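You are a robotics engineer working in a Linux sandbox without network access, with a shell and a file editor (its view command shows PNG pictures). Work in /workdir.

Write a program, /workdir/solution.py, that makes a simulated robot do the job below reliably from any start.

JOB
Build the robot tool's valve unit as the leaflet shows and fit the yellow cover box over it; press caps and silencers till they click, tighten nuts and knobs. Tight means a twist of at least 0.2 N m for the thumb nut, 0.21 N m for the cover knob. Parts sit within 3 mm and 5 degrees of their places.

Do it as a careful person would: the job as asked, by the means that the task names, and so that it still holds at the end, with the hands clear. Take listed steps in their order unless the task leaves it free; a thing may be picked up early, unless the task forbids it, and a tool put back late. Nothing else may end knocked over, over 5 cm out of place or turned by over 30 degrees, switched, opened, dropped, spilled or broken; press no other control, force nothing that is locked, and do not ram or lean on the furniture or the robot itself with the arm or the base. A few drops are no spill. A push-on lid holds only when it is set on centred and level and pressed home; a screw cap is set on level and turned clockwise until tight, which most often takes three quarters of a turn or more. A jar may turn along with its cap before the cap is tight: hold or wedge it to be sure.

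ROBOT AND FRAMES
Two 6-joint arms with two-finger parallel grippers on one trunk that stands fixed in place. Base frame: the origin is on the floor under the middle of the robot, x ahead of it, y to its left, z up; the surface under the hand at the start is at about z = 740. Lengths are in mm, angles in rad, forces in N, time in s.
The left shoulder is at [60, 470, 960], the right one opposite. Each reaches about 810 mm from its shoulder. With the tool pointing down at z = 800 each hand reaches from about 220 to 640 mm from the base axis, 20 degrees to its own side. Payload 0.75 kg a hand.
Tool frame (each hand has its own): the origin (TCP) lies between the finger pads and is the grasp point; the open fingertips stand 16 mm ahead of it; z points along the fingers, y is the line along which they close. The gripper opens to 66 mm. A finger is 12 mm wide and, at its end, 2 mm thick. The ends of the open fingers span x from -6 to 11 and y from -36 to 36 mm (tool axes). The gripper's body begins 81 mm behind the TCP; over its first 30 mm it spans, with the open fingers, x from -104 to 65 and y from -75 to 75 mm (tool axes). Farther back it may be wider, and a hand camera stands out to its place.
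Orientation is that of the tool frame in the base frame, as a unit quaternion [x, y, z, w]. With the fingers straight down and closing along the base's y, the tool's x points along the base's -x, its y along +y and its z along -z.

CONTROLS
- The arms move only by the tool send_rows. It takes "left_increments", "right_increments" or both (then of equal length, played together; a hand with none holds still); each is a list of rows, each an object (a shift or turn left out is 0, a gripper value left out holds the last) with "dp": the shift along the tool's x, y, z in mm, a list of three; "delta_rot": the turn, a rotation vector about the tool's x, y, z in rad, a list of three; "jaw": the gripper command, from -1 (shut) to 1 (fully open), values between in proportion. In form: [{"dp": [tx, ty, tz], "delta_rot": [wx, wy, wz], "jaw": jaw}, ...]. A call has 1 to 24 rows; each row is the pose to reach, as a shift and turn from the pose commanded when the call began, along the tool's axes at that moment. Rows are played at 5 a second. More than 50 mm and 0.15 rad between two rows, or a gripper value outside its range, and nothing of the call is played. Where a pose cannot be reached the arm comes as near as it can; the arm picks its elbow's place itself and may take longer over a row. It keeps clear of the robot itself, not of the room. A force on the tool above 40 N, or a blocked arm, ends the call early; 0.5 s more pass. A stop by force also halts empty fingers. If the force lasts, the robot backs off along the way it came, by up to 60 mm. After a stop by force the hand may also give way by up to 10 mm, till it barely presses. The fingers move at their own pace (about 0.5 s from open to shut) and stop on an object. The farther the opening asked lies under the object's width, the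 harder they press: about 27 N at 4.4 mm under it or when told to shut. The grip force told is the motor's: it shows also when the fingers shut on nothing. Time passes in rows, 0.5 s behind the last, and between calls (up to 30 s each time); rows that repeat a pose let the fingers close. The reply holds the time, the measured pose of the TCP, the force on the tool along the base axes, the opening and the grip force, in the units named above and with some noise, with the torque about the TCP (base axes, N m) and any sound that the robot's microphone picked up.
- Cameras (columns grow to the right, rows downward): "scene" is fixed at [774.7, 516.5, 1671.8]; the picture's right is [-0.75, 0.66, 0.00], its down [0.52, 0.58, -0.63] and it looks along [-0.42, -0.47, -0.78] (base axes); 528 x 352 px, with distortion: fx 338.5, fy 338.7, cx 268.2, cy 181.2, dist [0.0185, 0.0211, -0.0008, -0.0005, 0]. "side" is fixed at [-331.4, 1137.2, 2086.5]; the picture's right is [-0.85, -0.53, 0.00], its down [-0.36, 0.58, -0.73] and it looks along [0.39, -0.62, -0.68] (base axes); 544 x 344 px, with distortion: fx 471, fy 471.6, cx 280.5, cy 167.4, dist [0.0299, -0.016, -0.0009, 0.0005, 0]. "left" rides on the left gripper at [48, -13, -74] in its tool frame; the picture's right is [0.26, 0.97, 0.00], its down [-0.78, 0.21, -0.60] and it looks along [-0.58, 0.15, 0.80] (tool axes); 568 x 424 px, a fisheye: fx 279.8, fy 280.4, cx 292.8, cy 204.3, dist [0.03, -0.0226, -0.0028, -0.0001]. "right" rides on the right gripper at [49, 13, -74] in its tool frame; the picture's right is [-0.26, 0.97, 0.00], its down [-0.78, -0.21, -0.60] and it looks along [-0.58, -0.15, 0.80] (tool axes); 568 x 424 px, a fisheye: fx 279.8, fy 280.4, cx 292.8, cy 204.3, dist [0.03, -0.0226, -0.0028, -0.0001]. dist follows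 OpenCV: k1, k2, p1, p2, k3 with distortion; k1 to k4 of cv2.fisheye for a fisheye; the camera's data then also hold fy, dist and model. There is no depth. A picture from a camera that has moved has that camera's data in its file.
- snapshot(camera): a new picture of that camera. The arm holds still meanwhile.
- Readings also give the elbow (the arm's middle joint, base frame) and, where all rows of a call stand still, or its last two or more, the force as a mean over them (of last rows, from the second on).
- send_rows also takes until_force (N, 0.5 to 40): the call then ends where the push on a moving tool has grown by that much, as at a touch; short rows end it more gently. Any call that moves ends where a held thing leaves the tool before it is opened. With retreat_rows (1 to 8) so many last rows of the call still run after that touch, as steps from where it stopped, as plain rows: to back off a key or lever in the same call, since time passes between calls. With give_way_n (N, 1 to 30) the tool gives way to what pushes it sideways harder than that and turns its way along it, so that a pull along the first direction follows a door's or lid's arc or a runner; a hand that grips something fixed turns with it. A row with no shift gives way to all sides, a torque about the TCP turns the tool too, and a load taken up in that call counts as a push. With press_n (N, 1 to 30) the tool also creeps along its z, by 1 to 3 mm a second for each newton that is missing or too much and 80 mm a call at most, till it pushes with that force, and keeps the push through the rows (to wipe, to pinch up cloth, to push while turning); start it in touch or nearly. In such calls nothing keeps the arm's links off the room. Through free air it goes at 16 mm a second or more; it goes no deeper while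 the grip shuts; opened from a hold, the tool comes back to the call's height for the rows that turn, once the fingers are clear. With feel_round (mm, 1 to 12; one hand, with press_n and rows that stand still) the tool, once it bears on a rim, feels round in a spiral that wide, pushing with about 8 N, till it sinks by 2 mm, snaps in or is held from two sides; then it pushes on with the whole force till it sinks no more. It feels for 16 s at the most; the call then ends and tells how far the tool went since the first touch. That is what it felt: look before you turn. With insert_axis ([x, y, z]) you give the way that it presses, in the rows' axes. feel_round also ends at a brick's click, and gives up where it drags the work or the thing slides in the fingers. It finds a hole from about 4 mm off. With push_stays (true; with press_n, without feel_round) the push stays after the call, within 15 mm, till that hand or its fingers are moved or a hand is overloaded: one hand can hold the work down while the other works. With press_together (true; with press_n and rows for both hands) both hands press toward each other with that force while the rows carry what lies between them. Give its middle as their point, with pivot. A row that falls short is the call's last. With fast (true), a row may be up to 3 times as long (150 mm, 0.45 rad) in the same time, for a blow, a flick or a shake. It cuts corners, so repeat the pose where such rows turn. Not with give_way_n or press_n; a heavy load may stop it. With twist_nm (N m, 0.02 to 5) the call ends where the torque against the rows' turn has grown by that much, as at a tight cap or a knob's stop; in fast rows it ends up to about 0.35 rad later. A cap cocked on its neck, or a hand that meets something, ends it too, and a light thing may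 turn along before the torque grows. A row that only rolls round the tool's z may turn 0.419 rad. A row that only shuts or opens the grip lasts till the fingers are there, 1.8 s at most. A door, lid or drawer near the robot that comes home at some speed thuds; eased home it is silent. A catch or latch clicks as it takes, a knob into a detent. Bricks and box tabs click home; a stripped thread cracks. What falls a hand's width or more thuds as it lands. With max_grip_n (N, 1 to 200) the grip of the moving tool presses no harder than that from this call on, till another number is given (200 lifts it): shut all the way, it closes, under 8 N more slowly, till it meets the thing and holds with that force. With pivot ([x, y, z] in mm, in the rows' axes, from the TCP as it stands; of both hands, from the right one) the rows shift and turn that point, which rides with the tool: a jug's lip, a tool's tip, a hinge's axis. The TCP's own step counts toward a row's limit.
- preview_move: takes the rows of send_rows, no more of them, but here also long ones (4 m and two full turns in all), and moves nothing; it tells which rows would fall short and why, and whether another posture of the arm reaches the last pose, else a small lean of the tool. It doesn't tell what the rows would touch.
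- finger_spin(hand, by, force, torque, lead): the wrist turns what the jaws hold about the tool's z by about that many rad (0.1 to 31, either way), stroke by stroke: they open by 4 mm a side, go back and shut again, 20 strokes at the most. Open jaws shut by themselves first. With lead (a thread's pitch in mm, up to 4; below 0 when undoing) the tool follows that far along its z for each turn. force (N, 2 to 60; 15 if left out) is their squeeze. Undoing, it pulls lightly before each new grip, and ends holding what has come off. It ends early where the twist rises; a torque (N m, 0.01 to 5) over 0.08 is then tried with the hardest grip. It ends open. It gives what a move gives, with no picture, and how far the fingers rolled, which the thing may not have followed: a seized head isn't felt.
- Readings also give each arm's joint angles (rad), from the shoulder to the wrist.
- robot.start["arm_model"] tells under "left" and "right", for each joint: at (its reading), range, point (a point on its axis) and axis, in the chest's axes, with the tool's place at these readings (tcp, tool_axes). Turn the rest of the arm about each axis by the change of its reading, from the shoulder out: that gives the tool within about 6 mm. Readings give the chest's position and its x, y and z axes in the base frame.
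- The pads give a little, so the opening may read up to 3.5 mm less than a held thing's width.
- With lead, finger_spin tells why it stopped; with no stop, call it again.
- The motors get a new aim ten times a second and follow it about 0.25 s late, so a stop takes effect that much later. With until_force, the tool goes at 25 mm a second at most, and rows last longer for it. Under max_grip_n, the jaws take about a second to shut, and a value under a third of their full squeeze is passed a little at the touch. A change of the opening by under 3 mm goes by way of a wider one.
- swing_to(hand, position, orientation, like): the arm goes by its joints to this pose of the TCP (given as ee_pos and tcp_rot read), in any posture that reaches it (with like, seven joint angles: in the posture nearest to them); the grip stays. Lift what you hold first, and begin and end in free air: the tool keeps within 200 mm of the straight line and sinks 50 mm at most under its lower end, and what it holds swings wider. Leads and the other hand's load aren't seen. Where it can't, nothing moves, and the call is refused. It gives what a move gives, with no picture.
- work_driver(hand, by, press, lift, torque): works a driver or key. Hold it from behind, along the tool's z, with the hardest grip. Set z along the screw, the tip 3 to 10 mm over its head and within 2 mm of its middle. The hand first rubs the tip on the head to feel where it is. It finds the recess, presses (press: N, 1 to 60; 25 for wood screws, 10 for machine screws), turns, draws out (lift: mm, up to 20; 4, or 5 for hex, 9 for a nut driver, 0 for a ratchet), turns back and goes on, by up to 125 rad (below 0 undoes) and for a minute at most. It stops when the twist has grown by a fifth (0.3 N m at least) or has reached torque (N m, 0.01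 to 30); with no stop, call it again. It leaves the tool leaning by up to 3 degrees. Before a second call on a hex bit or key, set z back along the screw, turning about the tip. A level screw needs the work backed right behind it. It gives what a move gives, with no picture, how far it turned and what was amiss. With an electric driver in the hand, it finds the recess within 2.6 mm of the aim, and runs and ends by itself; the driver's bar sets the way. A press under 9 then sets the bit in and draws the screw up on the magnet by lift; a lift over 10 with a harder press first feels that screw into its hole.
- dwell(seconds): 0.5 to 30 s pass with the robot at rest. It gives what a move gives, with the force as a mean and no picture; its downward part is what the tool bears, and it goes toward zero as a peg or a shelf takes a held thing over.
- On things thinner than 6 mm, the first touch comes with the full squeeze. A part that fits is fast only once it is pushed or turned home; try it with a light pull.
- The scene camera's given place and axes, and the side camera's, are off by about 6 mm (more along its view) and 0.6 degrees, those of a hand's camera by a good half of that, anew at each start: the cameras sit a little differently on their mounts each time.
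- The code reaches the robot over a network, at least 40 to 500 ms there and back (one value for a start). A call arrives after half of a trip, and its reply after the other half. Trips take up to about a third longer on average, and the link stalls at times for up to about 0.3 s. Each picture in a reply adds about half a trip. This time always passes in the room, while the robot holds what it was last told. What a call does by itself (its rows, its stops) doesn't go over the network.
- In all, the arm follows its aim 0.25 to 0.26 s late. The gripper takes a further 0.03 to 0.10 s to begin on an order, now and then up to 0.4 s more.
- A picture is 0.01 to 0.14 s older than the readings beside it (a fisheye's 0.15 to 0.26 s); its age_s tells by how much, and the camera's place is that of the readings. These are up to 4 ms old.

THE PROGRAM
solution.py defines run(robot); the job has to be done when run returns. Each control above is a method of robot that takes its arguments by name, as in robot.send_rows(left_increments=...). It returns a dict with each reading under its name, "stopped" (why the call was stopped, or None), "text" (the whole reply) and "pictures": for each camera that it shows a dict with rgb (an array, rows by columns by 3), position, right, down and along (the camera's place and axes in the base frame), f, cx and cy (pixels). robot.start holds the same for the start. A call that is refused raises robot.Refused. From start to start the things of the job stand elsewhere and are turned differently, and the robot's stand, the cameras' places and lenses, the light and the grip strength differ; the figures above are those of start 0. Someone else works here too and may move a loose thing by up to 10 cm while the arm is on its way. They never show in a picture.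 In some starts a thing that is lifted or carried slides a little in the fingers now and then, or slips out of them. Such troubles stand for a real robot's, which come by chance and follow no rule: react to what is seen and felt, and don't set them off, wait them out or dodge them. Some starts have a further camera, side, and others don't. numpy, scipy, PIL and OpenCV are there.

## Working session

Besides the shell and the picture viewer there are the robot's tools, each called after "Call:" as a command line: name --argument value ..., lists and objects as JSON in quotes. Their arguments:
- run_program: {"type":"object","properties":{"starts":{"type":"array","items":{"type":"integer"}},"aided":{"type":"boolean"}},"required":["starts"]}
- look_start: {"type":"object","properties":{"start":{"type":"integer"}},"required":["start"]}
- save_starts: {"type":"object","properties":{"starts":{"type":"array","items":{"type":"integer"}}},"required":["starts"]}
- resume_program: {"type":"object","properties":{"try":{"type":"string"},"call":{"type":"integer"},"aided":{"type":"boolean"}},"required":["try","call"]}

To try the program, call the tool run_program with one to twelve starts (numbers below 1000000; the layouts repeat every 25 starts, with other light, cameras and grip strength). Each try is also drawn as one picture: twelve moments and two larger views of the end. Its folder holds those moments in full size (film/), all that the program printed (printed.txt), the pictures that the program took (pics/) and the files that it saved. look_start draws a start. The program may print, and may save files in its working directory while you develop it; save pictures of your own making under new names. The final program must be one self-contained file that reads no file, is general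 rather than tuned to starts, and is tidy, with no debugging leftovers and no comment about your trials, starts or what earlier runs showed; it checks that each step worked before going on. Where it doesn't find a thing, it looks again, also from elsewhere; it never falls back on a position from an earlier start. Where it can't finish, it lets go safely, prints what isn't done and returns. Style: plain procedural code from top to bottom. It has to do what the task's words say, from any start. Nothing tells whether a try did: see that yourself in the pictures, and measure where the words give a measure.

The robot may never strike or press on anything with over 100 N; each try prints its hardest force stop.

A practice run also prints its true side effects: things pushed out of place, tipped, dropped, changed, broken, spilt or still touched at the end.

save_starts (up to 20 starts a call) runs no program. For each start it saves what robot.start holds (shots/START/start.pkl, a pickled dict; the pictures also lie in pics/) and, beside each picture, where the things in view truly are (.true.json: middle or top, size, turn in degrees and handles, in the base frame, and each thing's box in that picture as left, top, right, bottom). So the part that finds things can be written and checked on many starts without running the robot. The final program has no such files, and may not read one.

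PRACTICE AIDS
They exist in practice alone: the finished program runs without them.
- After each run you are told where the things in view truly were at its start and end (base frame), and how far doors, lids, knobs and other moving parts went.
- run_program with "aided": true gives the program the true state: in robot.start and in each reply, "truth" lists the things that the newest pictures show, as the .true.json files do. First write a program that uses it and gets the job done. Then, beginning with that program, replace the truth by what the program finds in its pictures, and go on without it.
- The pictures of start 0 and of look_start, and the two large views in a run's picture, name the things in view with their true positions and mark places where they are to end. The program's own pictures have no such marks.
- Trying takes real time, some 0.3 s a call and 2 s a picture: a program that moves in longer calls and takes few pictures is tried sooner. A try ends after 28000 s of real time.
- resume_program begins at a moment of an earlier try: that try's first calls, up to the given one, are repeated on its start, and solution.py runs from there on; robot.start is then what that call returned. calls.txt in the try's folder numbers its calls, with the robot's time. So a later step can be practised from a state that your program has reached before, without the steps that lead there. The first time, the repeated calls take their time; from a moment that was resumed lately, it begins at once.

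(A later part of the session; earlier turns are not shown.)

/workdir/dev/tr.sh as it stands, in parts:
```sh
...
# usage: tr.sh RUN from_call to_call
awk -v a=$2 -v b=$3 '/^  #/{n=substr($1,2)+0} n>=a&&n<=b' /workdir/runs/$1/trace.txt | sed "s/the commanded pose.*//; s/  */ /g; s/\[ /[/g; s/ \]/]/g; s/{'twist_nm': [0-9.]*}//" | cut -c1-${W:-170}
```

```bash
cd /workdir; grep -n "stroke\|tighten" runs/018_start124/trace.txt | sed -n '/True sunk 6.3/,/sunk 6.9/p' | sed "s/the commanded pose.*//; s/  */ /g; s/\[ /[/g; s/{'twist_nm': [0-9.]*}//; s/screw_down.//" | cut -c1-150 | head -34; echo; grep "stroke\|tighten" runs/018_start119/trace.txt | sed -n '/sunk 6.4/,$p' | sed "s/the commanded pose.*//; s/  */ /g; s/\[ /[/g; s/{'twist_nm': [0-9.]*}//; s/screw_down.//" | cut -c1-170 | head -70
```

```text
534: stroke 0.84 True sunk 6.3 height 2.3
541: #384 t=827 r 24 stroke [418.4 -125.9 844.7] off [3. 1.5 0.5] 65.5 deg F [-3. -2. -2.] Tz -0.15 w 23.6 g 24.8  stopped in row 4 (right hand): the 
542: stroke 0.36 True sunk 6.3 height 1.8
547: #389 t=842 l 24 tighten/travel [415.5 22.9 896.5] off [-2.1 -3.2 17.7] 0.3 deg F [1. -2. 4.] Tz -0.04 w 36.0 g 0.1 
548: #390 t=844 l 2 tighten/travel [415.5 22.6 881.5] off [-2.1 -3.5 2.6] 0.3 deg F [1. -1. 4.] Tz -0.03 w 36.0 g 0.0 
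549: #391 t=845 l 5 tighten/come_down [419.3 29. 862.9] off [1.7 2.9 1. ] 0.5 deg F [0. -0. 5.] Tz -0.04 w 36.0 g 0.0 
550: #392 t=846 l 4 tighten/come_down [418.6 26.9 863.2] off [1. 0.9 1.4] 0.5 deg F [2. -1. 5.] Tz -0.02 w 36.0 g 0.1 
557: #399 t=860 l 24 stroke [416.4 26.5 844. ] off [-1.2 0.5 -2.9] 151.5 deg F [0. -1. 7.] Tz 0.08 w 23.1 g 25.1  
558: #400 t=864 l 22 stroke [416.9 26.1 843.5] off [-0.7 0.1 -3.3] 1.4 deg F [17. -20. -1.] Tz 0.19 w 23.1 g 25.1  
559: stroke 5.50 False sunk 5.8 height -0.3
564: #405 t=880 l 24 stroke [414.9 26.4 844.4] off [-2.7 0.4 -1.8] 168.4 deg F [-15. 16. -5.] Tz 0.03 w 23.2 g 25.2  stopped in row 19 (left hand): th
565: stroke 2.15 True sunk 6.1 height 0.6
571: #411 t=890 l 24 stroke [413.6 21.9 843.8] off [-4. -4.2 -2.4] 92.8 deg F [-13. 16. -4.] Tz -0.13 w 23.2 g 25.1  stopped in row 8 (left hand): the
572: stroke 0.84 True sunk 6.3 height -0.0
578: #417 t=900 l 24 stroke [413.2 21.4 844.8] off [-4.4 -4.6 -1.5] 93.1 deg F [-14. 16. -5.] Tz -0.15 w 22.3 g 24.9  stopped in row 8 (left hand): th
579: stroke 0.84 True sunk 6.4 height 0.9
587: #425 t=913 l 24 stroke [413.5 22.5 844.2] off [-4.1 -3.5 -2.1] 96.1 deg F [-14. 16. -4.] Tz -0.23 w 23.6 g 25.2  stopped in row 9 (left hand): th
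588: stroke 0.84 True sunk 6.5 height 0.3
595: #432 t=924 l 24 stroke [413.9 22. 844.7] off [-3.7 -4. -1.5] 92.1 deg F [1. 1. -0.] Tz -0.14 w 23.4 g 25.4  stopped in row 8 (left hand): the tor
596: stroke 0.84 True sunk 6.6 height 0.9
602: #438 t=933 l 24 stroke [412.5 19.8 844.9] off [-5.1 -6.2 -1.3] 91.2 deg F [2. -3. -1.] Tz -0.2 w 21.0 g 25.1  stopped in row 9 (left hand): the t
603: stroke 0.84 True sunk 6.8 height 1.1
611: #446 t=945 l 24 stroke [413.7 18.4 847.3] off [-3.9 -7.6 1. ] 78.2 deg F [5. -4. 6.] Tz -0.25 w 21.8 g 25.1  stopped in row 6 (left hand): the to
612: stroke 0.60 True sunk 6.9 height 3.5

 stroke 1.83 False sunk 6.4 height -2.5
 #408 t=871 r 16 stroke [404.2 25.1 846.3] off [-8.5 1.8 -2.1] 1.6 deg F [-17. -26. 4.] Tz 0.13 w 21.8 g 22.9  
 stroke 1.83 False sunk 6.7 height 0.4
 #413 t=880 r 16 stroke [411. 18.5 845. ] off [-1.6 -4.8 -3.3] 60.2 deg F [-2. -1. -0.] Tz -0.02 w 24.1 g 23.1  stopped in row 8 (right hand): the torque grew by the amou
 stroke 0.80 True sunk 6.8 height -0.8
 #422 t=897 r 16 stroke [399.1 16.2 842.6] off [-13.5 -7.1 -5.7] 28.6 deg F [6. 9. 6.] Tz 0.07 w 9.4 g 23.0  stopped in row 13 (right hand): the force on the tool passed 
 stroke 1.37 False sunk 7.1 height -3.2
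 #428 t=908 r 16 stroke [411.1 18.7 844.7] off [-1.5 -4.6 -3.6] 58.9 deg F [0. 1. 2.] Tz 0.07 w 24.2 g 23.1  stopped in row 8 (right hand): the torque grew by the amount 
 stroke 0.80 True sunk 7.2 height -1.1
 #434 t=920 r 16 stroke [403.4 24.8 843.2] off [-9.3 1.4 -5.1] 1.6 deg F [-17. -25. 4.] Tz 0.1 w 21.0 g 22.3  
 stroke 1.83 False sunk 7.5 height -2.6
 #439 t=931 r 16 stroke [398.8 16.7 842.4] off [-13.8 -6.6 -5.9] 26.9 deg F [3. 6. 6.] Tz 0.05 w 9.2 g 23.7  stopped in row 14 (right hand): the force on the tool passed 
 stroke 1.37 False sunk 7.7 height -3.4
 #444 t=942 r 16 stroke [398.8 16.5 842.4] off [-13.8 -6.9 -5.9] 27.5 deg F [1. 4. 7.] Tz 0.0 w 8.6 g 22.7  stopped in row 13 (right hand): the force on the tool passed i
 stroke 1.37 False sunk 7.9 height -3.4
 #453 t=958 r 16 stroke [402.9 9.7 842.7] off [-9.8 -13.6 -5.7] 50.8 deg F [6. 10. 6.] Tz 0.01 w 0.0 g 18.6  stopped in row 9 (right hand): the held thing left the tool; 
 stroke 0.92 False sunk 8.1 height -3.2
 #459 t=970 r 16 stroke [402.5 10.1 842.6] off [-10.2 -13.3 -5.8] 47.6 deg F [4. 7. 6.] Tz 0.02 w 0.1 g 18.8  stopped in row 10 (right hand): the force on the tool passed
 stroke 1.03 False sunk 8.2 height -3.3
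 #465 t=982 r 15 stroke [398.4 18. 842.4] off [-14.2 -5.1 -5.9] 17.1 deg F [7. 12. 7.] Tz 0.04 w 9.7 g 22.9  stopped in row 13 (right hand): the force on the tool passed 
 stroke 1.40 False sunk 8.4 height -3.4
 #472 t=993 r 3 stroke [414.2 20.6 847. ] off [-1.3 0.4 -1.3] 0.3 deg F [15. 18. 1.] Tz 0.03 w 24.2 g 22.2  
 stroke 0.35 False sunk 8.5 height 1.2
 #477 t=1008 l 24 tighten/travel [412.4 178. 880.3] off [-0.8 -2. 2.5] 0.6 deg F [1. -2. 5.] Tz -0.11 w 36.3 g 0.1 
 #478 t=1009 l 1 tighten/travel [412.4 178.2 879.9] off [-0.8 -1.8 2.1] 0.6 deg F [2. -1. 5.] Tz -0.12 w 36.3 g 0.0 
 #479 t=1011 l 5 tighten/come_down [413.3 180.5 861.4] off [0.1 0.5 0.6] 0.2 deg F [1. -1. 6.] Tz -0.17 w 36.3 g 0.1 
 #484 t=1024 l 24 stroke [417.5 172.7 841.4] off [6.3 -4.6 -1.9] 151.4 deg F [13. -12. 8.] Tz 0.17 w 23.3 g 22.8  
 #485 t=1029 l 22 stroke [410.7 176.6 841.1] off [-0.5 -0.7 -2.1] 0.6 deg F [10. -11. -5.] Tz 0.15 w 23.3 g 23.0  
 stroke 5.50 False sunk 5.8 height -1.6
 #491 t=1045 l 24 stroke [418.5 177.4 841.7] off [7.3 0.1 -1. ] 135.9 deg F [8. -4. 2.] Tz -0.18 w 23.2 g 23.2  stopped in row 15 (left hand): the torque grew by the amou
 stroke 1.55 True sunk 6.0 height -1.1
 #497 t=1056 l 24 stroke [413.3 169.5 842.6] off [2.2 -7.8 0. ] 91.2 deg F [8. -3. 4.] Tz -0.39 w 21.6 g 22.8  stopped in row 8 (left hand): the torque grew by the amount
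 stroke 0.84 True sunk 6.2 height -0.1
 #503 t=1068 l 24 stroke [413. 173.8 841.5] off [1.8 -3.5 -1.1] 114.4 deg F [9. -5. 4.] Tz -0.3 w 23.2 g 23.0  stopped in row 12 (left hand): the torque grew by the amoun
 stroke 1.20 True sunk 6.3 height -1.2
 #509 t=1080 l 24 stroke [412.7 173.9 841.3] off [1.6 -3.4 -1.4] 114.6 deg F [8. -4. 4.] Tz -0.3 w 22.9 g 23.0  stopped in row 12 (left hand): the torque grew by the amou
 stroke 1.20 True sunk 6.5 height -1.5
 #515 t=1093 l 24 stroke [409.4 172.2 841.5] off [-1.7 -5.1 -1.1] 135.5 deg F [10. -5. 4.] Tz -0.33 w 21.7 g 23.1  stopped in row 15 (left hand): the torque grew by the a
 stroke 1.55 True sunk 6.8 height -1.3
 #521 t=1107 l 24 stroke [409.3 171.9 841.7] off [-1.9 -5.4 -1. ] 136.0 deg F [11. -5. 4.] Tz -0.34 w 21.5 g 23.3  stopped in row 15 (left hand): the torque grew by the a
 stroke 1.55 True sunk 7.0 height -1.1
 #529 t=1122 l 24 stroke [413.1 169.8 842.6] off [2. -7.4 -0.1] 94.4 deg F [8. -3. 4.] Tz -0.25 w 21.9 g 23.3  stopped in row 8 (left hand): the torque grew by the amount
 stroke 0.83 True sunk 7.2 height -0.2
 #537 t=1135 l 24 stroke [413.4 169.7 843. ] off [1.6 -4. 0.4] 140.5 deg F [9. -4. 4.] Tz -0.39 w 21.8 g 22.7  stopped in row 8 (left hand): the torque grew by the amount
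 stroke 0.83 True sunk 7.3 height 0.3
 #543 t=1148 l 24 stroke [402. 174.6 841.7] off [-12.8 2.8 -0.9] 98.8 deg F [9. -6. 3.] Tz -0.15 w 16.2 g 22.8  stopped in row 18 (left hand): the force on the tool passe
 stroke 2.02 False sunk 7.6 height -1.1
 #549 t=1160 l 15 stroke [413.9 170.2 843.6] off [-5.7 -7.3 1. ] 57.8 deg F [8. -3. 4.] Tz -0.28 w 22.0 g 23.0  stopped in row 8 (left hand): the torque grew by the amoun
 stroke 0.83 True sunk 7.7 height 0.9
 #555 t=1171 l 8 stroke [413.2 169.6 843.3] off [-4. -10.5 0.7] 8.0 deg F [8. -5. 3.] Tz -0.26 w 21.6 g 23.0  stopped in row 8 (left hand): the torque grew by the amount 
 stroke 0.83 True sunk 7.9 height 0.6
 #559 t=1184 r 24 tighten/travel [416. 21.4 913.2] off [-0.5 1. 32.4] 0.4 deg F [-17. -19. -3.] Tz -0.1 w 36.3 g 0.2 
 #560 t=1185 r 3 tighten/travel [415.9 21.3 880.5] off [-0.6 0.9 -0.4] 0.2 deg F [3. 4. 4.] Tz 0.02 w 36.3 g 0.0 
 #561 t=1187 r 5 tighten/come_down [419. 19. 866.5] off [2.5 -1.4 2.7] 0.5 deg F [1. 2. 4.] Tz 0.04 w 36.3 g 0.1 
 #562 t=1188 r 4 tighten/come_down [417.2 19.8 864.2] off [0.7 -0.6 0.3] 0.2 deg F [2. 2. 4.] Tz 0.02 w 36.3 g 0.0 
 #567 t=1198 r 16 stroke [398.5 17.4 842.7] off [-14.1 -5.9 -5.7] 24.6 deg F [4. 9. 7.] Tz 0.08 w 8.9 g 23.3  stopped in row 14 (right hand): the force on the tool passed
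 stroke 1.37 False sunk 8.7 height -3.2
 #576 t=1215 r 16 stroke [398.4 17.2 842.4] off [-14.2 -6.1 -5.9] 25.3 deg F [-2. -2. 4.] Tz 0.09 w 8.9 g 23.2  stopped in row 14 (right hand): the force on the tool pass
 stroke 1.37 False sunk 8.9 height -3.4
 #583 t=1227 r 16 stroke [411.8 14. 846.3] off [-0.8 -9.4 -2. ] 77.0 deg F [-2. -3. -1.] Tz -0.08 w 22.8 g 22.7  stopped in row 6 (right hand): the torque grew by the amo
 stroke 0.46 True sunk 9.0 height 0.5
 #590 t=1240 r 16 stroke [402.2 10.3 842.8] off [-10.5 -13.1 -5.6] 46.5 deg F [6. 11. 5.] Tz 0.02 w 0.0 g 18.3  stopped in row 10 (right hand): the force on the tool pass
 stroke 1.03 False sunk 9.2 height -3.1
 #597 t=1255 r 16 stroke [403. 24.7 845.1] off [-9.6 1.4 -3.2] 1.7 deg F [-17. -28. 4.] Tz 0.08 w 20.6 g 22.8  
 stroke 1.83 False sunk 9.5 height -0.7
 #604 t=1268 r 16 stroke [398.5 17.5 842.3] off [-14.1 -5.9 -6.1] 24.4 deg F [4. 9. 8.] Tz 0.05 w 9.4 g 22.2  stopped in row 14 (right hand): the force on the tool passed
 stroke 1.37 False sunk 9.7 height -3.6
 #613 t=1286 r 16 stroke [403.6 24.7 844.9] off [-9. 1.4 -3.4] 1.7 deg F [-16. -26. 2.] Tz 0.01 w 21.0 g 22.9  
 stroke 1.83 False sunk 10.0 height -0.9
 #618 t=1296 r 16 stroke [402.6 10.6 843. ] off [-10.1 -12.8 -5.4] 46.5 deg F [2. 5. 7.] Tz 0.05 w 0.2 g 19.7  stopped in row 10 (right hand): the force on the tool passe
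```

```bash
cd /workdir; ls; wc -l src/*.py; cat dev/build.py
```

```text
dev
pics
runs
shots
solution.py
src
src_v1
src_v2
src_v3
start0
tmp
   95 src/a_head.py
   75 src/b_solids.py
  156 src/b_things.py
   28 src/c_colours.py
  229 src/d_vision.py
  250 src/e_arm.py
  247 src/f_plan.py
  105 src/g_survey.py
  204 src/h_find.py
  371 src/i_handle.py
   40 src/j_run.py
   60 src/z_dev.py
 1860 total
import sys,glob,re
final='final' in sys.argv
out=''
for f in sorted(glob.glob('/workdir/src/[a-z]_*.py')):
    if final and 'z_dev' in f: continue
    s=open(f).read()
    if final: s=''.join(l for l in s.splitlines(True) if not l.rstrip().endswith('# DEV'))
    out+=('\n\n' if out else '')+s.strip('\n')+'\n'
if final: out=re.sub(r',\n\s+\)',')',out)
open('/workdir/solution.py','w').write(out); compile(out,'solution.py','exec'); print(len(out.splitlines()),'lines')
```

```bash
cd /workdir; cat src/a_head.py src/b_things.py
```

```text
"""Builds the valve unit as the leaflet shows it and fits the cover over it.

Every part is modelled as a few convex solids. The hand cameras find parts, the
fixture and the part in the hand by fitting these models to the pictures, so each
move is made relative to what is seen. Lengths are in mm, angles in rad.
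"""
import functools
import itertools

import cv2
import numpy as np
from scipy.spatial import ConvexHull
from scipy.spatial.transform import Rotation

cv2.setNumThreads(1)

TABLE_Z = 740.0
TABLE_SPAN = np.array([(-225.0, -635), (490, 635)])  # from the fixture
DEG = np.pi / 180
X, Y, Z = np.eye(3)


# ------------------------------------------------------------------ poses (4 x 4 matrices)

def pose(place=(0, 0, 0), turn=(0, 0, 0)):
    """A pose from a position and a rotation vector or matrix."""
    turn = np.asarray(turn, float)
    frame = np.eye(4)
    frame[:3, :3] = turn if turn.ndim == 2 else cv2.Rodrigues(turn)[0]
    frame[:3, 3] = place
    return frame


def spin(axis, angle):
    return pose(turn=axis * angle)


def inverse(frame):
    return pose(-frame[:3, 3] @ frame[:3, :3], frame[:3, :3].T)


def carry(frame, points):
    return np.asarray(points, float) @ frame[:3, :3].T + frame[:3, 3]


def turn_of(frame):
    return Rotation.from_matrix(frame[:3, :3]).as_rotvec()


def shifted(frame, shift):
    return pose(frame[:3, 3] + shift, frame[:3, :3])


def turned(frame, turn, pivot):
    """The pose after a turn (rotation vector) about a point."""
    return pose(pivot, turn) @ pose(-np.asarray(pivot, float)) @ frame


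def gaps(frames):
    """Shifts and small turns by which poses differ from no move."""
    skew = frames[..., :3, :3] - np.swapaxes(frames[..., :3, :3], -1, -2)
    return np.concatenate([frames[..., :3, 3], skew[..., [2, 0, 1], [1, 2, 0]] / 2], -1)


def length(vector):
    return float(np.linalg.norm(vector))


def unit(vectors):
    return vectors / (np.linalg.norm(vectors, axis=-1, keepdims=True) + 1e-12)


def wrap(angle):
    return (angle + np.pi) % (2 * np.pi) - np.pi


def angle_between(one, other):
    return float(np.arccos(np.clip(unit(one) @ unit(other), -1, 1)))


def about(axis, angles):
    """Rotation matrices about the x (0), y (1) or z (2) axis."""
    one, two = (axis + 1) % 3, (axis + 2) % 3
    turns = np.zeros(np.shape(angles) + (3, 3))
    turns[..., axis, axis] = 1
    turns[..., one, one] = turns[..., two, two] = np.cos(angles)
    turns[..., two, one] = np.sin(angles)
    turns[..., one, two] = -turns[..., two, one]
    return turns


def tool_pose(place, yaw=0.0, tilt=0.0):
    """Fingers down, turned about the vertical, then tilted towards the way the camera faces."""
    return pose(place, about(2, yaw) @ about(1, -tilt) @ np.diag([-1.0, 1, -1]))


def fingers(width):
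    """The two fingers in the tool frame, at an opening."""
    model = []
    for side in (1, -1):
        corners = [(-1.8, 0.3, 16), (8.2, 0.3, 16), (-1.8, 2.1, 16), (8.2, 2.1, 16),
                   (19.9, 4.4, -42), (19.9, 27, -42), (-27.4, 7.3, -57), (-27.4, 24, -57)]
        near, far = side * (width / 2 + 4), side * (width / 2 + 26)
        model += [solid([(x, side * (y + width / 2), z) for x, y, z in corners], BLACK, creased=False),
                  lathe([(12, near), (12, far)], BLACK, (20, 0, -53), -X * np.pi / 2, sides=10, edged=False),
                  box((-29, 26), (near, far), (-85, -55), BLACK, edged=False)]
    return model


def fixture_model():
    """The base with the manifold, from the middle of its foot; the hoses are on the -x side."""
    model = [box((-102.1, 101.8), (-134.5, 134.5), (1, 11.3), NAVY),
             box((-53.8, 83.5), (-109.3, 109.3), (11.3, 28.4), METAL),
             box((-35.4, 66.1), (-86.7, 86.7), (28.4, DECK), BLUE)]
    for side in (1, -1):
        model += [hole(3.75, (x, side * y, DECK)) for x in (-16.6, 15.4) for y in (16, 48)]
        model += [hole(4.3, (50.3, side * 32, DECK)),
                  lathe([(2.9, DECK), (2.9, 91.4), (1.9, 92.4)], METAL, (-16.6, side * 76, 0), sides=10),
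                  lathe([(3.8, 28.4), (3.8, 126.8), (2.8, 127.8)], METAL, (42.4, side * 95, 0), sides=10)]
        model += [lathe([(5.2, 11.3), (5.2, 13.6)], WHITE, (x, side * 126.4, 0), sides=10) for x in (-91.7, 92.9)]
    for y in (-24, 0, 24):
        model += [lathe([(3.7, -89), (3.7, -50)], RED, (0, y, 38.6), Y * np.pi / 2, sides=8),
                  lathe([(5, -50), (5, -35.4)], BRASS, (0, y, 38.6), Y * np.pi / 2, sides=6, edged=False)]
    return model


def block_model(paint):
    body = [box((-26.5, 26.5), (-10.65, 10.65), (8.7, 35.5), paint)]
    return body + [lathe([(2, 0), (3, 1.5), (3, 8.7)], BRASS, (x, 0, 0), sides=10) for x in (-16, 16)]


def valve_model():
    return (block_model(METAL) + [box((-26.5, -20.9), (y - 0.04, y + 0.04), (12.6, 31.8), BLACK, mark=True) for y in (-10.65, 10.65)]
            + [box((-26.54, -26.46), (-10.65, 10.65), (12.6, 31.8), BLACK, mark=True), hole(4, (-26.8, 0, 22), BLUE, Y * np.pi / 2),
               lathe([(4.3, 35.5), (4.3, 66.7), (2.9, 68.1)], METAL, (STEM, 0, 0), sides=16)])


def knob_model():
    flanks = ((-17, 14), (-6, 15.2), (6, 15.2), (17, 14))
    rim = [(r * np.cos((lobe + a) * DEG), r * np.sin((lobe + a) * DEG), z)
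           for lobe in range(0, 360, 72) for a, r in flanks for z in (5, 18)]
    return [solid(rim, BLACK), lathe([(7, 0), (7, 5)], BLACK, edged=False), hole(3.6, (0, 0, 18))]


def cover_model():
    model = [rounded((-74.6, 74.6), (-114.7, 114.7), (0, 108.4), 4, YELLOW),
             box((-74.65, -74.55), (-41.5, 41.5), (0, 39.5), OTHER, mark=True),
             box((-60.6, -43.3), (-39.7, 39.7), (108.38, 108.42), BLACK, mark=True),
             lathe([(5.45, -42), (5.45, 42)], BLACK, (0, 0, 142.5), X * np.pi / 2, sides=10)]
    for side in (1, -1):
        model += [hole(5.2, (29.9, side * 95, 108.4)), lathe([(5.45, 108.4), (5.45, 134.5)], BLACK, (0, side * 50, 0), sides=10)]
    return model


DECK, STEM = 48.0, 13.2
FIXTURE = fixture_model()
RACK = ([box((-40.4, 40.4), (-131, 131), (0, 11.8), WHITE)] + [hole(4, (0, y, 11.8)) for y in (-70, -110)]
        + [hole(3.4, (x, y, 11.8)) for x in (-16, 16) for y in (-29.8, 14.3, 58.4, 102.5)])
BAR_REST = [box((-19, 19), (y - 6, y + 6), (-12, 0.5), METAL) for y in (-51, 51)] + [box((-9, 9), (-45, 45), (-12, -9), WHITE)]
LEAFLET = [solid([(x, y, z) for y in (-210, 210) for x, z in ((0, 0), (138, 283), (240, 0))], WHITE)]
UNEXPLORED = [box((-260, 520), (-700, 700), (0, 152), OTHER),
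              solid([(x, y, z) for y in (-350, 310) for x, z in ((215, 0), (353, 290), (540, 290), (540, 0))], OTHER)]
UPPER_LIMB, LOWER_LIMB = [box((-55, 115), (-55, 55), (0, 350), OTHER)], [box((-55, 55), (-55, 55), (-40, 345), OTHER)]
WHOLE_HAND = [box((-50, 75), (-85, 85), (-240, 20), OTHER), box((-115, -50), (-45, 45), (-160, -90), OTHER)]
ROBOT_BASE = ([box((-200, 180), (-690, 690), (770, 830), BLACK)]
              + [lathe([(95, 830), (60, 1000)], BLACK, (60, y, 0), sides=8) for y in (-470, 470)])

PAD, SCREW_PAD = np.array([3.0, 0, 11]), np.array([0.0, 0, 11])
ALL_TURNS = np.array([spin(Z, k * 15 * DEG) for k in range(24)])
TILTS = (0, 8, 16, 24, 30, 35, 40, 45, 50, 55, 60, 65, 75, 90, 105, 120)


def grips(points, width, yaws=(0,), cost=0.0, most=65, pad=PAD, roll=0, fits=True):
    """Ways to hold a part: the pads' middle on one of the points, the best first, at all tilts about the closing line.

    roll turns them about the part's x. A grip that fits will do for the seat; the others only move the part about.
    """
    tilts = sorted({sign * tilt for tilt in TILTS for sign in (1, -1) if tilt <= most})
    return [dict(tool=pose(point, X * roll * DEG) @ tool_pose((0, 0, 0), yaw * DEG, tilt * DEG) @ pose(-pad),
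                 width=width, cost=cost + 0.5 * rank, fits=fits)
            for rank, point in enumerate(points) for yaw in yaws for tilt in tilts]


def askew_grips(height, width):
    """Grips with the closing line aslant, for a round part that no level grip gets at."""
    return [grip for roll in (-22, -12, 12, 22) for grip in grips([(0, 0, height)], width, cost=1, most=50, roll=roll, fits=False)]


def kind(name, model, alike, holds, seats, entry, fixing="set", falls=(), raised=0, weight=0, thread=None):
    """A kind of part.

    alike: how often it looks the same in a full turn. entry: how far above its seat it first touches.
    falls: the turns, in degrees, by which it may have fallen over. raised: the height of its own stand.
    weight: in N, where it is enough to bend the arm. thread: how deep it screws down, and its pitch.
    """
    corners = np.concatenate([piece["corners"] for piece in model])
    rests = [pose(Z * raised)] * (raised > 0) + [np.eye(4)]
    for fall in falls:
        fallen = pose(turn=fall * DEG)
        rests.append(shifted(fallen, Z * (0.3 - carry(fallen, corners)[:, 2].min())))
    return dict(name=name, model=model, turns=np.array([spin(Z, k * 2 * np.pi / alike) for k in range(alike)]),
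                round=alike > 2, grips=holds, seats=[pose(seat) for seat in seats], entry=entry, fixing=fixing,
                approach=1.1 * entry + 22, weight=weight, thread=thread,
                rests=rests, corners=corners, middle=(corners.min(0) + corners.max(0)) / 2,
                skin=skin(model, np.ptp(corners, axis=0).max() ** 0.7 / 3.6))


VALVE_TOP = DECK + 28
STEMS = [(STEM - 0.6, y) for y in (48, 16, -48)]
SILENCER = kind(
    "silencer",
    [lathe([(2.2, 0), (3.4, 2), (3.4, 10.5)], BRASS, sides=12), lathe([(8.85, 10.5), (8.85, 15.2)], BRASS),
     lathe([(7.7, 15.2), (6.9, 36), (5.9, 37)], ORANGE)],
    24, grips([(0, 0, 24), (0, 0, 29)], 15, most=120) + grips([(0, 0, 18.5)], 37, (0, 180), 3, 0, roll=90, fits=False),
    [(50.3, y, DECK - 10) for y in (32, -32)], 10, "click", [95 * Y])
VALVE = kind(
    "valve", valve_model(),
    1, grips([(0, 0, 30), (-12, 0, 30), (12, 0, 30)], 22, (0, 180)) + grips([(0, 0, 27), (0, 0, 31)], 54, (90, 270), 0.2, 120)
    + grips([(STEM, 0, 54)], 8.6, range(0, 360, 30), 2, fits=False)
    + [grip for roll in (90, -90) for grip in grips([(-3, 0, 22)], 27, (0, 180), 1.5, roll=roll, fits=False)],
    [(-0.6, y, DECK - 8) for y in (48, 16, -48)], 8, falls=[90 * X, -90 * X, 70 * X, -70 * X])
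BLOCK = kind(
    "blanking block", block_model(GREEN),
    2, grips([(0, 0, 30), (-12, 0, 30), (12, 0, 30)], 22) + grips([(0, 0, 27), (0, 0, 31)], 54, (90,), 0.2, 120),
    [(-0.6, -16, DECK - 8)], 8, falls=[90 * X])
BAR = kind(
    "clamp bar", [box((-8.85, 8.85), (-85.6, 85.6), (0.8, 8), BLACK)] + [hole(3.55, (0, y, 8)) for y in (-76, 76)],
    2, grips([(0, y, 7) for y in (0, -16, 16)], 18, (90,), most=45), [(-16.6, 0, VALVE_TOP)], 92.4 - VALVE_TOP, raised=12)
NUT = kind(
    "thumb nut",
    [lathe([(12.5, 4.6), (12.5, 15)], BRASS, sides=24), lathe([(6, 0), (6, 4.6)], BRASS, edged=False),
     hole(2.9, (0, 0, 15))],
    24, grips([(0, 0, 9), (0, 0, 11)], 26, pad=SCREW_PAD) + askew_grips(11, 26),
    [(-16.6, y, VALVE_TOP + 8) for y in (76, -76)], 92.4 - VALVE_TOP - 8, "screw", thread=(5.5, 1.0))
COIL = kind(
    "coil",
    [lathe([(12.8, 0), (12.8, 24)], BLACK, sides=24), lathe([(12.9, 7.4), (12.9, 16)], MIRROR, sides=24), hole(4.65, (0, 0, 24))],
    24, grips([(0, 0, 15), (0, 0, 19)], 26, most=120) + grips([(0, 0, 12)], 24, (0, 180), 2, 0, roll=90, fits=False),
    [(x, y, VALVE_TOP) for x, y in STEMS], 32, falls=[90 * Y])
CAP = kind(
    "cap", [lathe([(8.55, 0), (8.55, 10.5), (6.4, 12)], RED)],
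    24, grips([(0, 0, 8), (0, 0, 10)], 18), [(x, y, VALVE_TOP + 24) for x, y in STEMS], 8, "click")
COVER = kind(
    "cover", cover_model(),
    1, grips([(0, 0, 142.5)], 11, (90, 270), most=60, pad=np.array([2.0, 0, 3])), [(12.5, 0, 12)], 116, weight=5)
KNOB = kind(
    "knob", knob_model(),
    5, grips([(0, 0, 10.5), (0, 0, 13)], 29, pad=SCREW_PAD) + askew_grips(14, 29),
    [(42.4, y, 120.5) for y in (95, -95)], 7.3, "screw", thread=(7.5, 1.25))
STEPS = (SILENCER, VALVE, BLOCK, BAR, NUT, COIL, CAP, COVER, KNOB)
```

```bash
cd /workdir; cat src/e_arm.py
```

```text
# ------------------------------------------------------------------ the arms' geometry and its calibration

HANDS, SIDE = ("left", "right"), dict(left=1, right=-1)
SHOULDER = dict(left=np.array([60.0, 470, 960]), right=np.array([60.0, -470, 960]))
UPPER_ARM, FOREARM, HAND_LENGTH = np.array([60.0, 0, 300]), 300.0, 199.7
JOINT_LOW = np.array([-2.6, -1.2, 0.36, -1.5, 0.12, -2.95])
JOINT_HIGH = np.array([2.6, 1.2217, 3.0, 1.5, 2.17, 2.95])

# What an arm's readings may be off by: six joints, the camera's shift and turn, the shoulder's shift and lean.
ERROR_SPREAD = np.array([1.0 * DEG] * 3 + [2.5 * DEG] * 3 + [2.0, 2.0, 3.0] + [0.35 * DEG] * 3 + [4.5, 2.5, 1.2] + [0.3 * DEG] * 2)


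def other_hand(hand):
    return HANDS[hand == "left"]


def tool_at(hand, joints):
    """The tool's pose as the robot reads it at these joint angles."""
    upper = about(2, joints[..., 0]) @ about(1, joints[..., 1])
    fore = upper @ about(1, joints[..., 2])
    frames = np.zeros(joints.shape[:-1] + (4, 4))
    frames[..., :3, :3] = fore @ about(2, joints[..., 3]) @ about(1, joints[..., 4]) @ about(2, joints[..., 5])
    frames[..., :3, 3] = SHOULDER[hand] + upper @ UPPER_ARM + FOREARM * fore[..., 2] + HAND_LENGTH * frames[..., :3, 2]
    frames[..., 3, 3] = 1
    return frames


def joints_at(hand, frames):
    """The joint angles for tool poses as read; too far away, the elbow comes out straight."""
    wrist = frames[..., :3, 3] - HAND_LENGTH * frames[..., :3, 2] - SHOULDER[hand]
    upper, crook = length(UPPER_ARM), np.arctan2(UPPER_ARM[0], UPPER_ARM[2])
    bend = np.arccos(np.clip(((wrist ** 2).sum(-1) - upper ** 2 - FOREARM ** 2) / (2 * upper * FOREARM), -1, 1))
    swing = np.arctan2(wrist[..., 1], wrist[..., 0])
    lean = (np.arctan2(np.hypot(wrist[..., 0], wrist[..., 1]), wrist[..., 2])
            - np.arctan2(FOREARM * np.sin(bend), upper + FOREARM * np.cos(bend)))
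    rest = np.swapaxes(about(2, swing) @ about(1, lean + bend), -1, -2) @ frames[..., :3, :3]
    return np.stack([swing, lean - crook, bend + crook, np.arctan2(rest[..., 1, 2], rest[..., 0, 2]),
                     np.arccos(np.clip(rest[..., 2, 2], -1, 1)), np.arctan2(rest[..., 2, 1], -rest[..., 2, 0])], -1)


def stand_of(arm):
    shoulder, errors = SHOULDER[arm["hand"]], arm["errors"]
    return pose(shoulder + errors[12:15], (errors[15], errors[16], 0)) @ pose(-shoulder)


def mount_of(arm):
    return arm["mount"] @ pose(arm["errors"][6:9], arm["errors"][9:12])


def tool_of(arm, joints=None):
    """Where the tool truly is, now or at these joint readings."""
    return stand_of(arm) @ tool_at(arm["hand"], (arm["joints"] if joints is None else joints) + arm["errors"][:6])


def joints_for(arm, frames):
    """The joint readings at which the tool truly has these poses."""
    return joints_at(arm["hand"], inverse(stand_of(arm)) @ np.asarray(frames)) - arm["errors"][:6]


def slack(arm, frames):
    """By how many rad tool poses keep off the nearest joint limit; below zero they are out of reach."""
    joints = joints_for(arm, frames)
    straightest = JOINT_LOW[2] - min(arm["errors"][2], 0)
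    return np.minimum(np.minimum(joints - JOINT_LOW, JOINT_HIGH - joints).min(-1), joints[..., 2] - straightest)


def sighting(found, view, centre, floor):
    """What a fit says of the camera's pose, with its weight; centre is where the fit's leeway was set."""
    blur = np.diag(np.repeat(floor, 3) ** 2)
    return dict(joints=view["joints"], seen=inverse(view["pose"]) @ found["pose"] @ centre, centre=centre,
                weight=np.linalg.cholesky(np.linalg.inv(found["doubt"] + blur)))


def misfits(arm, place):
    """For each of an arm's sightings, how badly it agrees with the arm's errors and this place of the fixture."""
    mount = mount_of(arm)
    rows = [gaps(inverse(sight["centre"]) @ mount @ sight["seen"]) @ sight["weight"] for sight in arm["finger_sights"]]
    if arm["sights"]:
        joints, seen, weight = (np.array([sight[key] for sight in arm["sights"]]) for key in ("joints", "seen", "weight"))
        fixture = pose((place[0], place[1], TABLE_Z), Z * place[2]) @ arm["sights"][0]["centre"]
        rows += list(np.einsum("ni,nij->nj", gaps(inverse(fixture) @ tool_of(arm, joints) @ mount @ seen), weight))
    return np.reshape(rows, (-1, 6))


def calibrate(job):
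    """Finds both arms' errors and the fixture's place from all sightings."""
    size = len(ERROR_SPREAD)
    spread = np.concatenate([ERROR_SPREAD, ERROR_SPREAD, (40, 40, 0.12 * DEG)])
    expected = np.concatenate([np.zeros(2 * size), job["fixture_guess"][:2], [0]])
    values = np.concatenate([job["left"]["errors"], job["right"]["errors"], job["fixture"][:2, 3], turn_of(job["fixture"])[2:]])
    for tolerance in (1e3, 20, 5, 5):
        normal, pull = np.diag(spread ** -2.0), (values - expected) / spread ** 2
        for first, hand in zip((0, size), HANDS):
            own = np.r_[first:first + size, 2 * size:2 * size + 3]
            tried = np.array([misfits(dict(job[hand], errors=each[:size]), each[size:])
                              for each in np.vstack([values[own], values[own] + np.diag(spread[own] / 1000)])])
            weight = np.repeat(1 / (1 + (tried[0] ** 2).sum(1) / tolerance ** 2), 6)
            slope = (tried[1:] - tried[0]).reshape(size + 3, -1) * 1000 / spread[own, None]
            normal[np.ix_(own, own)] += (slope * weight) @ slope.T
            pull[own] += slope @ (weight * tried[0].ravel())
        values = values - np.linalg.solve(normal, pull)
    job["left"]["errors"], job["right"]["errors"] = values[:size], values[size:2 * size]
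    job["fixture"] = pose((values[-3], values[-2], TABLE_Z), Z * values[-1])


# ------------------------------------------------------------------ moving

OPEN = 66.0
STIFFNESS = np.array([250e3, 250e3, 250e3, 80e3, 80e3, 80e3])  # N mm per rad
OWN_WEIGHT = np.array([0, 10, 6, 1.6, 1.6, 0])  # N at the tool that would bend each joint as the arm's own weight does


class Slipped(Exception):
    """The part has left the fingers."""


def read_pose(reply, hand):
    return pose(reply[hand + "_ee_pos"], Rotation.from_quat(reply[hand + "_tcp_rot"]).as_matrix())


def camera_pose(picture):
    axes = np.array([picture["right"], picture["down"], picture["along"]]).T
    return pose(picture["position"], Rotation.from_matrix(axes).as_matrix())


def new_arm(start, hand):
    read = read_pose(start, hand)
    return dict(hand=hand, joints=joints_at(hand, read), command=joints_at(hand, read), unsure=1.0,
                errors=np.zeros(len(ERROR_SPREAD)), mount=inverse(read) @ camera_pose(start["pictures"][hand]),
                sights=[], finger_sights=[], opening=OPEN, width=OPEN, held=None, table=None, parked=False)


def joint_play(joints):
    """How far the command has to lead each joint before its friction yields."""
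    load = 0.55 * np.sin(joints[1] + 0.2) + 0.45 * np.sin(joints[1] + joints[2])
    return np.array([2.6, 3.5 + 11.5 * max(load, 0.2), 8.0, 3.3, 3.6, 3.2]) / 1000


def joint_give(arm, joints, push):
    """How far the command has to lead each joint for the tool to carry its load and push down with a force."""
    levers = (tool_at(arm["hand"], joints) - tool_at(arm["hand"], joints + 1e-4 * np.eye(6)))[:, 2, 3] / 1e-4
    return (push - OWN_WEIGHT - (arm["held"]["kind"]["weight"] if arm["held"] else 0)) * levers / STIFFNESS


def send(job, arm, steps, **options):
    """Plays rows with one hand and notes where the arms have got to."""
    rows = [dict(dp=step[:3, 3].tolist(), delta_rot=turn_of(step).tolist(), jaw=2 * arm["opening"] / OPEN - 1) for step in steps]
    reply = job["robot"].send_rows(**{arm["hand"] + "_increments": rows}, **options)
    for hand in HANDS:
        job[hand].update(joints=joints_at(hand, read_pose(reply, hand)), width=reply[hand + "_width"])
    trace_call(job, arm, reply, options, len(rows))  # DEV
    reply["short"] = bool(reply["stopped"]) or "out of reach" in reply["text"]
    if reply["short"]:
        arm.update(command=arm["joints"] + (0 if reply["stopped"] else joint_give(arm, arm["joints"], 0)),
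                   unsure=0.5 if "torque grew" in reply["text"] else 5.0)
    if arm["held"] and arm["opening"] == 0 and arm["width"] < arm["held"]["width"] - 4.5:
        raise Slipped
    return reply


def set_fingers(job, arm, opening):
    arm["opening"] = opening
    arm["side"] = np.zeros(6)  # DEV
    send(job, arm, [np.eye(4)])


def rows_between(hand, start, aim, most_turn):
    """Joint angles from a start on to an aim, in steps that one row each can take."""
    for count in itertools.count(1):
        joints = np.linspace(start, aim, count + 1)
        frames = tool_at(hand, joints)
        steps = gaps(np.linalg.inv(frames[:-1]) @ frames[1:]).reshape(-1, 2, 3)
        if (np.linalg.norm(steps, axis=2) < (45, most_turn)).all() and abs(aim - start).max() < 0.7 * count:
            return list(joints[1:])


def play(job, arm, path, opening=None, push=None, **options):
    """Sends the tool along true poses, leading each joint by its play so that it keeps to them.

    push: with how many N it bears down, at all poses or at each. Without it the tool is taken to end in
    free air, and where the joints come to rest there tells how far the command has drifted.
    """
    hand, start = arm["hand"], arm["joints"]
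    goals = np.clip(np.unwrap(np.vstack([start, joints_for(arm, path)]), axis=0)[1:], JOINT_LOW - 0.03, JOINT_HIGH)
    arm["opening"] = arm["opening"] if opening is None else opening
    arm["goal"] = path[-1]  # DEV
    last, side, commands = start + joint_give(arm, start, 0), np.zeros(6), [arm["command"]]
    for joints, force in zip(goals, np.broadcast_to(0 if push is None else push, len(path))):
        bent = joints + joint_give(arm, joints, force)
        side, last = np.clip(side + (bent - last) / 0.001, -1, 1), bent
        commands += rows_between(hand, commands[-1], bent + side * joint_play(joints), 0.38 if options.get("fast") else 0.135)
    text = ""
    for first in range(0, len(commands) - 1, 24):
        some = np.array(commands[first:first + 25])
        arm["command"] = some[-1]
        arm["side"] = side * (push is None) * (first + 25 >= len(commands))  # DEV
        reply = send(job, arm, inverse(tool_at(hand, some[0])) @ tool_at(hand, some[1:]), **options)
        text += reply["text"]
        if reply["short"]:
            return dict(reply, text=text)
    arm["unsure"] += 0.03 + (length(goals[-1] - start) / 0.6) ** 2
    if push is None:
        arm["unsure"] /= 1 + arm["unsure"]
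        arm["command"] = arm["command"] - arm["unsure"] * np.clip(goals[-1] - arm["joints"], -0.06, 0.06) * (abs(side) > 0.9)
    return dict(reply, text=text)


def between(arm, start, goal, pace=32.0):
    """Poses on the way to a goal, with all joints turning evenly."""
    ends = joints_for(arm, [start, goal])
    fine = tool_of(arm, np.linspace(*ends, 21))
    steps = gaps(np.linalg.inv(fine[:-1]) @ fine[1:]).reshape(-1, 2, 3)
    count = int(20 * (np.linalg.norm(steps, axis=2) / (pace, 0.11)).max()) + 1
    return list(tool_of(arm, np.linspace(*ends, count + 1)[1:]))


def straight(start, goal, pace):
    """Poses on the straight line to a goal nearby."""
    shift, turn = goal[:3, 3] - start[:3, 3], turn_of(goal @ inverse(start))
    count = int(max(length(shift) / pace, length(turn) / 0.08)) + 1
    return [shifted(turned(start, share * turn, start[:3, 3]), share * shift) for share in np.arange(1, count + 1) / count]


def within_reach(arm, frame, margin=0.04):
    """The pose drawn in or pushed out as far as it takes to be reached."""
    out = unit((frame[:3, 3] - SHOULDER[arm["hand"]]) * (1, 1, 0))
    shifts = sorted(range(-200, 120, 8), key=abs)
    frames = np.array([shifted(frame, out * shift) for shift in shifts])
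    return frames[np.argmax(np.minimum(slack(arm, frames), margin))]


def table_span(job):
    return np.maximum(job["fixture"][:2, 3] + TABLE_SPAN, (185, -np.inf))


def look(job, arm):
    """A new picture of a hand's camera, placed by the calibration."""
    picture = job["robot"].snapshot(camera=arm["hand"])["pictures"][arm["hand"]]
    arm["joints"] = joints_at(arm["hand"], camera_pose(picture) @ inverse(arm["mount"]))
    view = make_view(picture, tool_of(arm) @ mount_of(arm), table_span(job), arm["table"])
    view.update(joints=arm["joints"], hand=arm["hand"], width=arm["width"], other_joints=job[other_hand(arm["hand"])]["joints"])
    arm["table"] = view["table"]
    trace_picture(job, arm, picture, view)  # DEV
    return view


def own_fingers(job, view):
    return fingers(round(view["width"])), view["pose"] @ inverse(mount_of(job[view["hand"]]))
```

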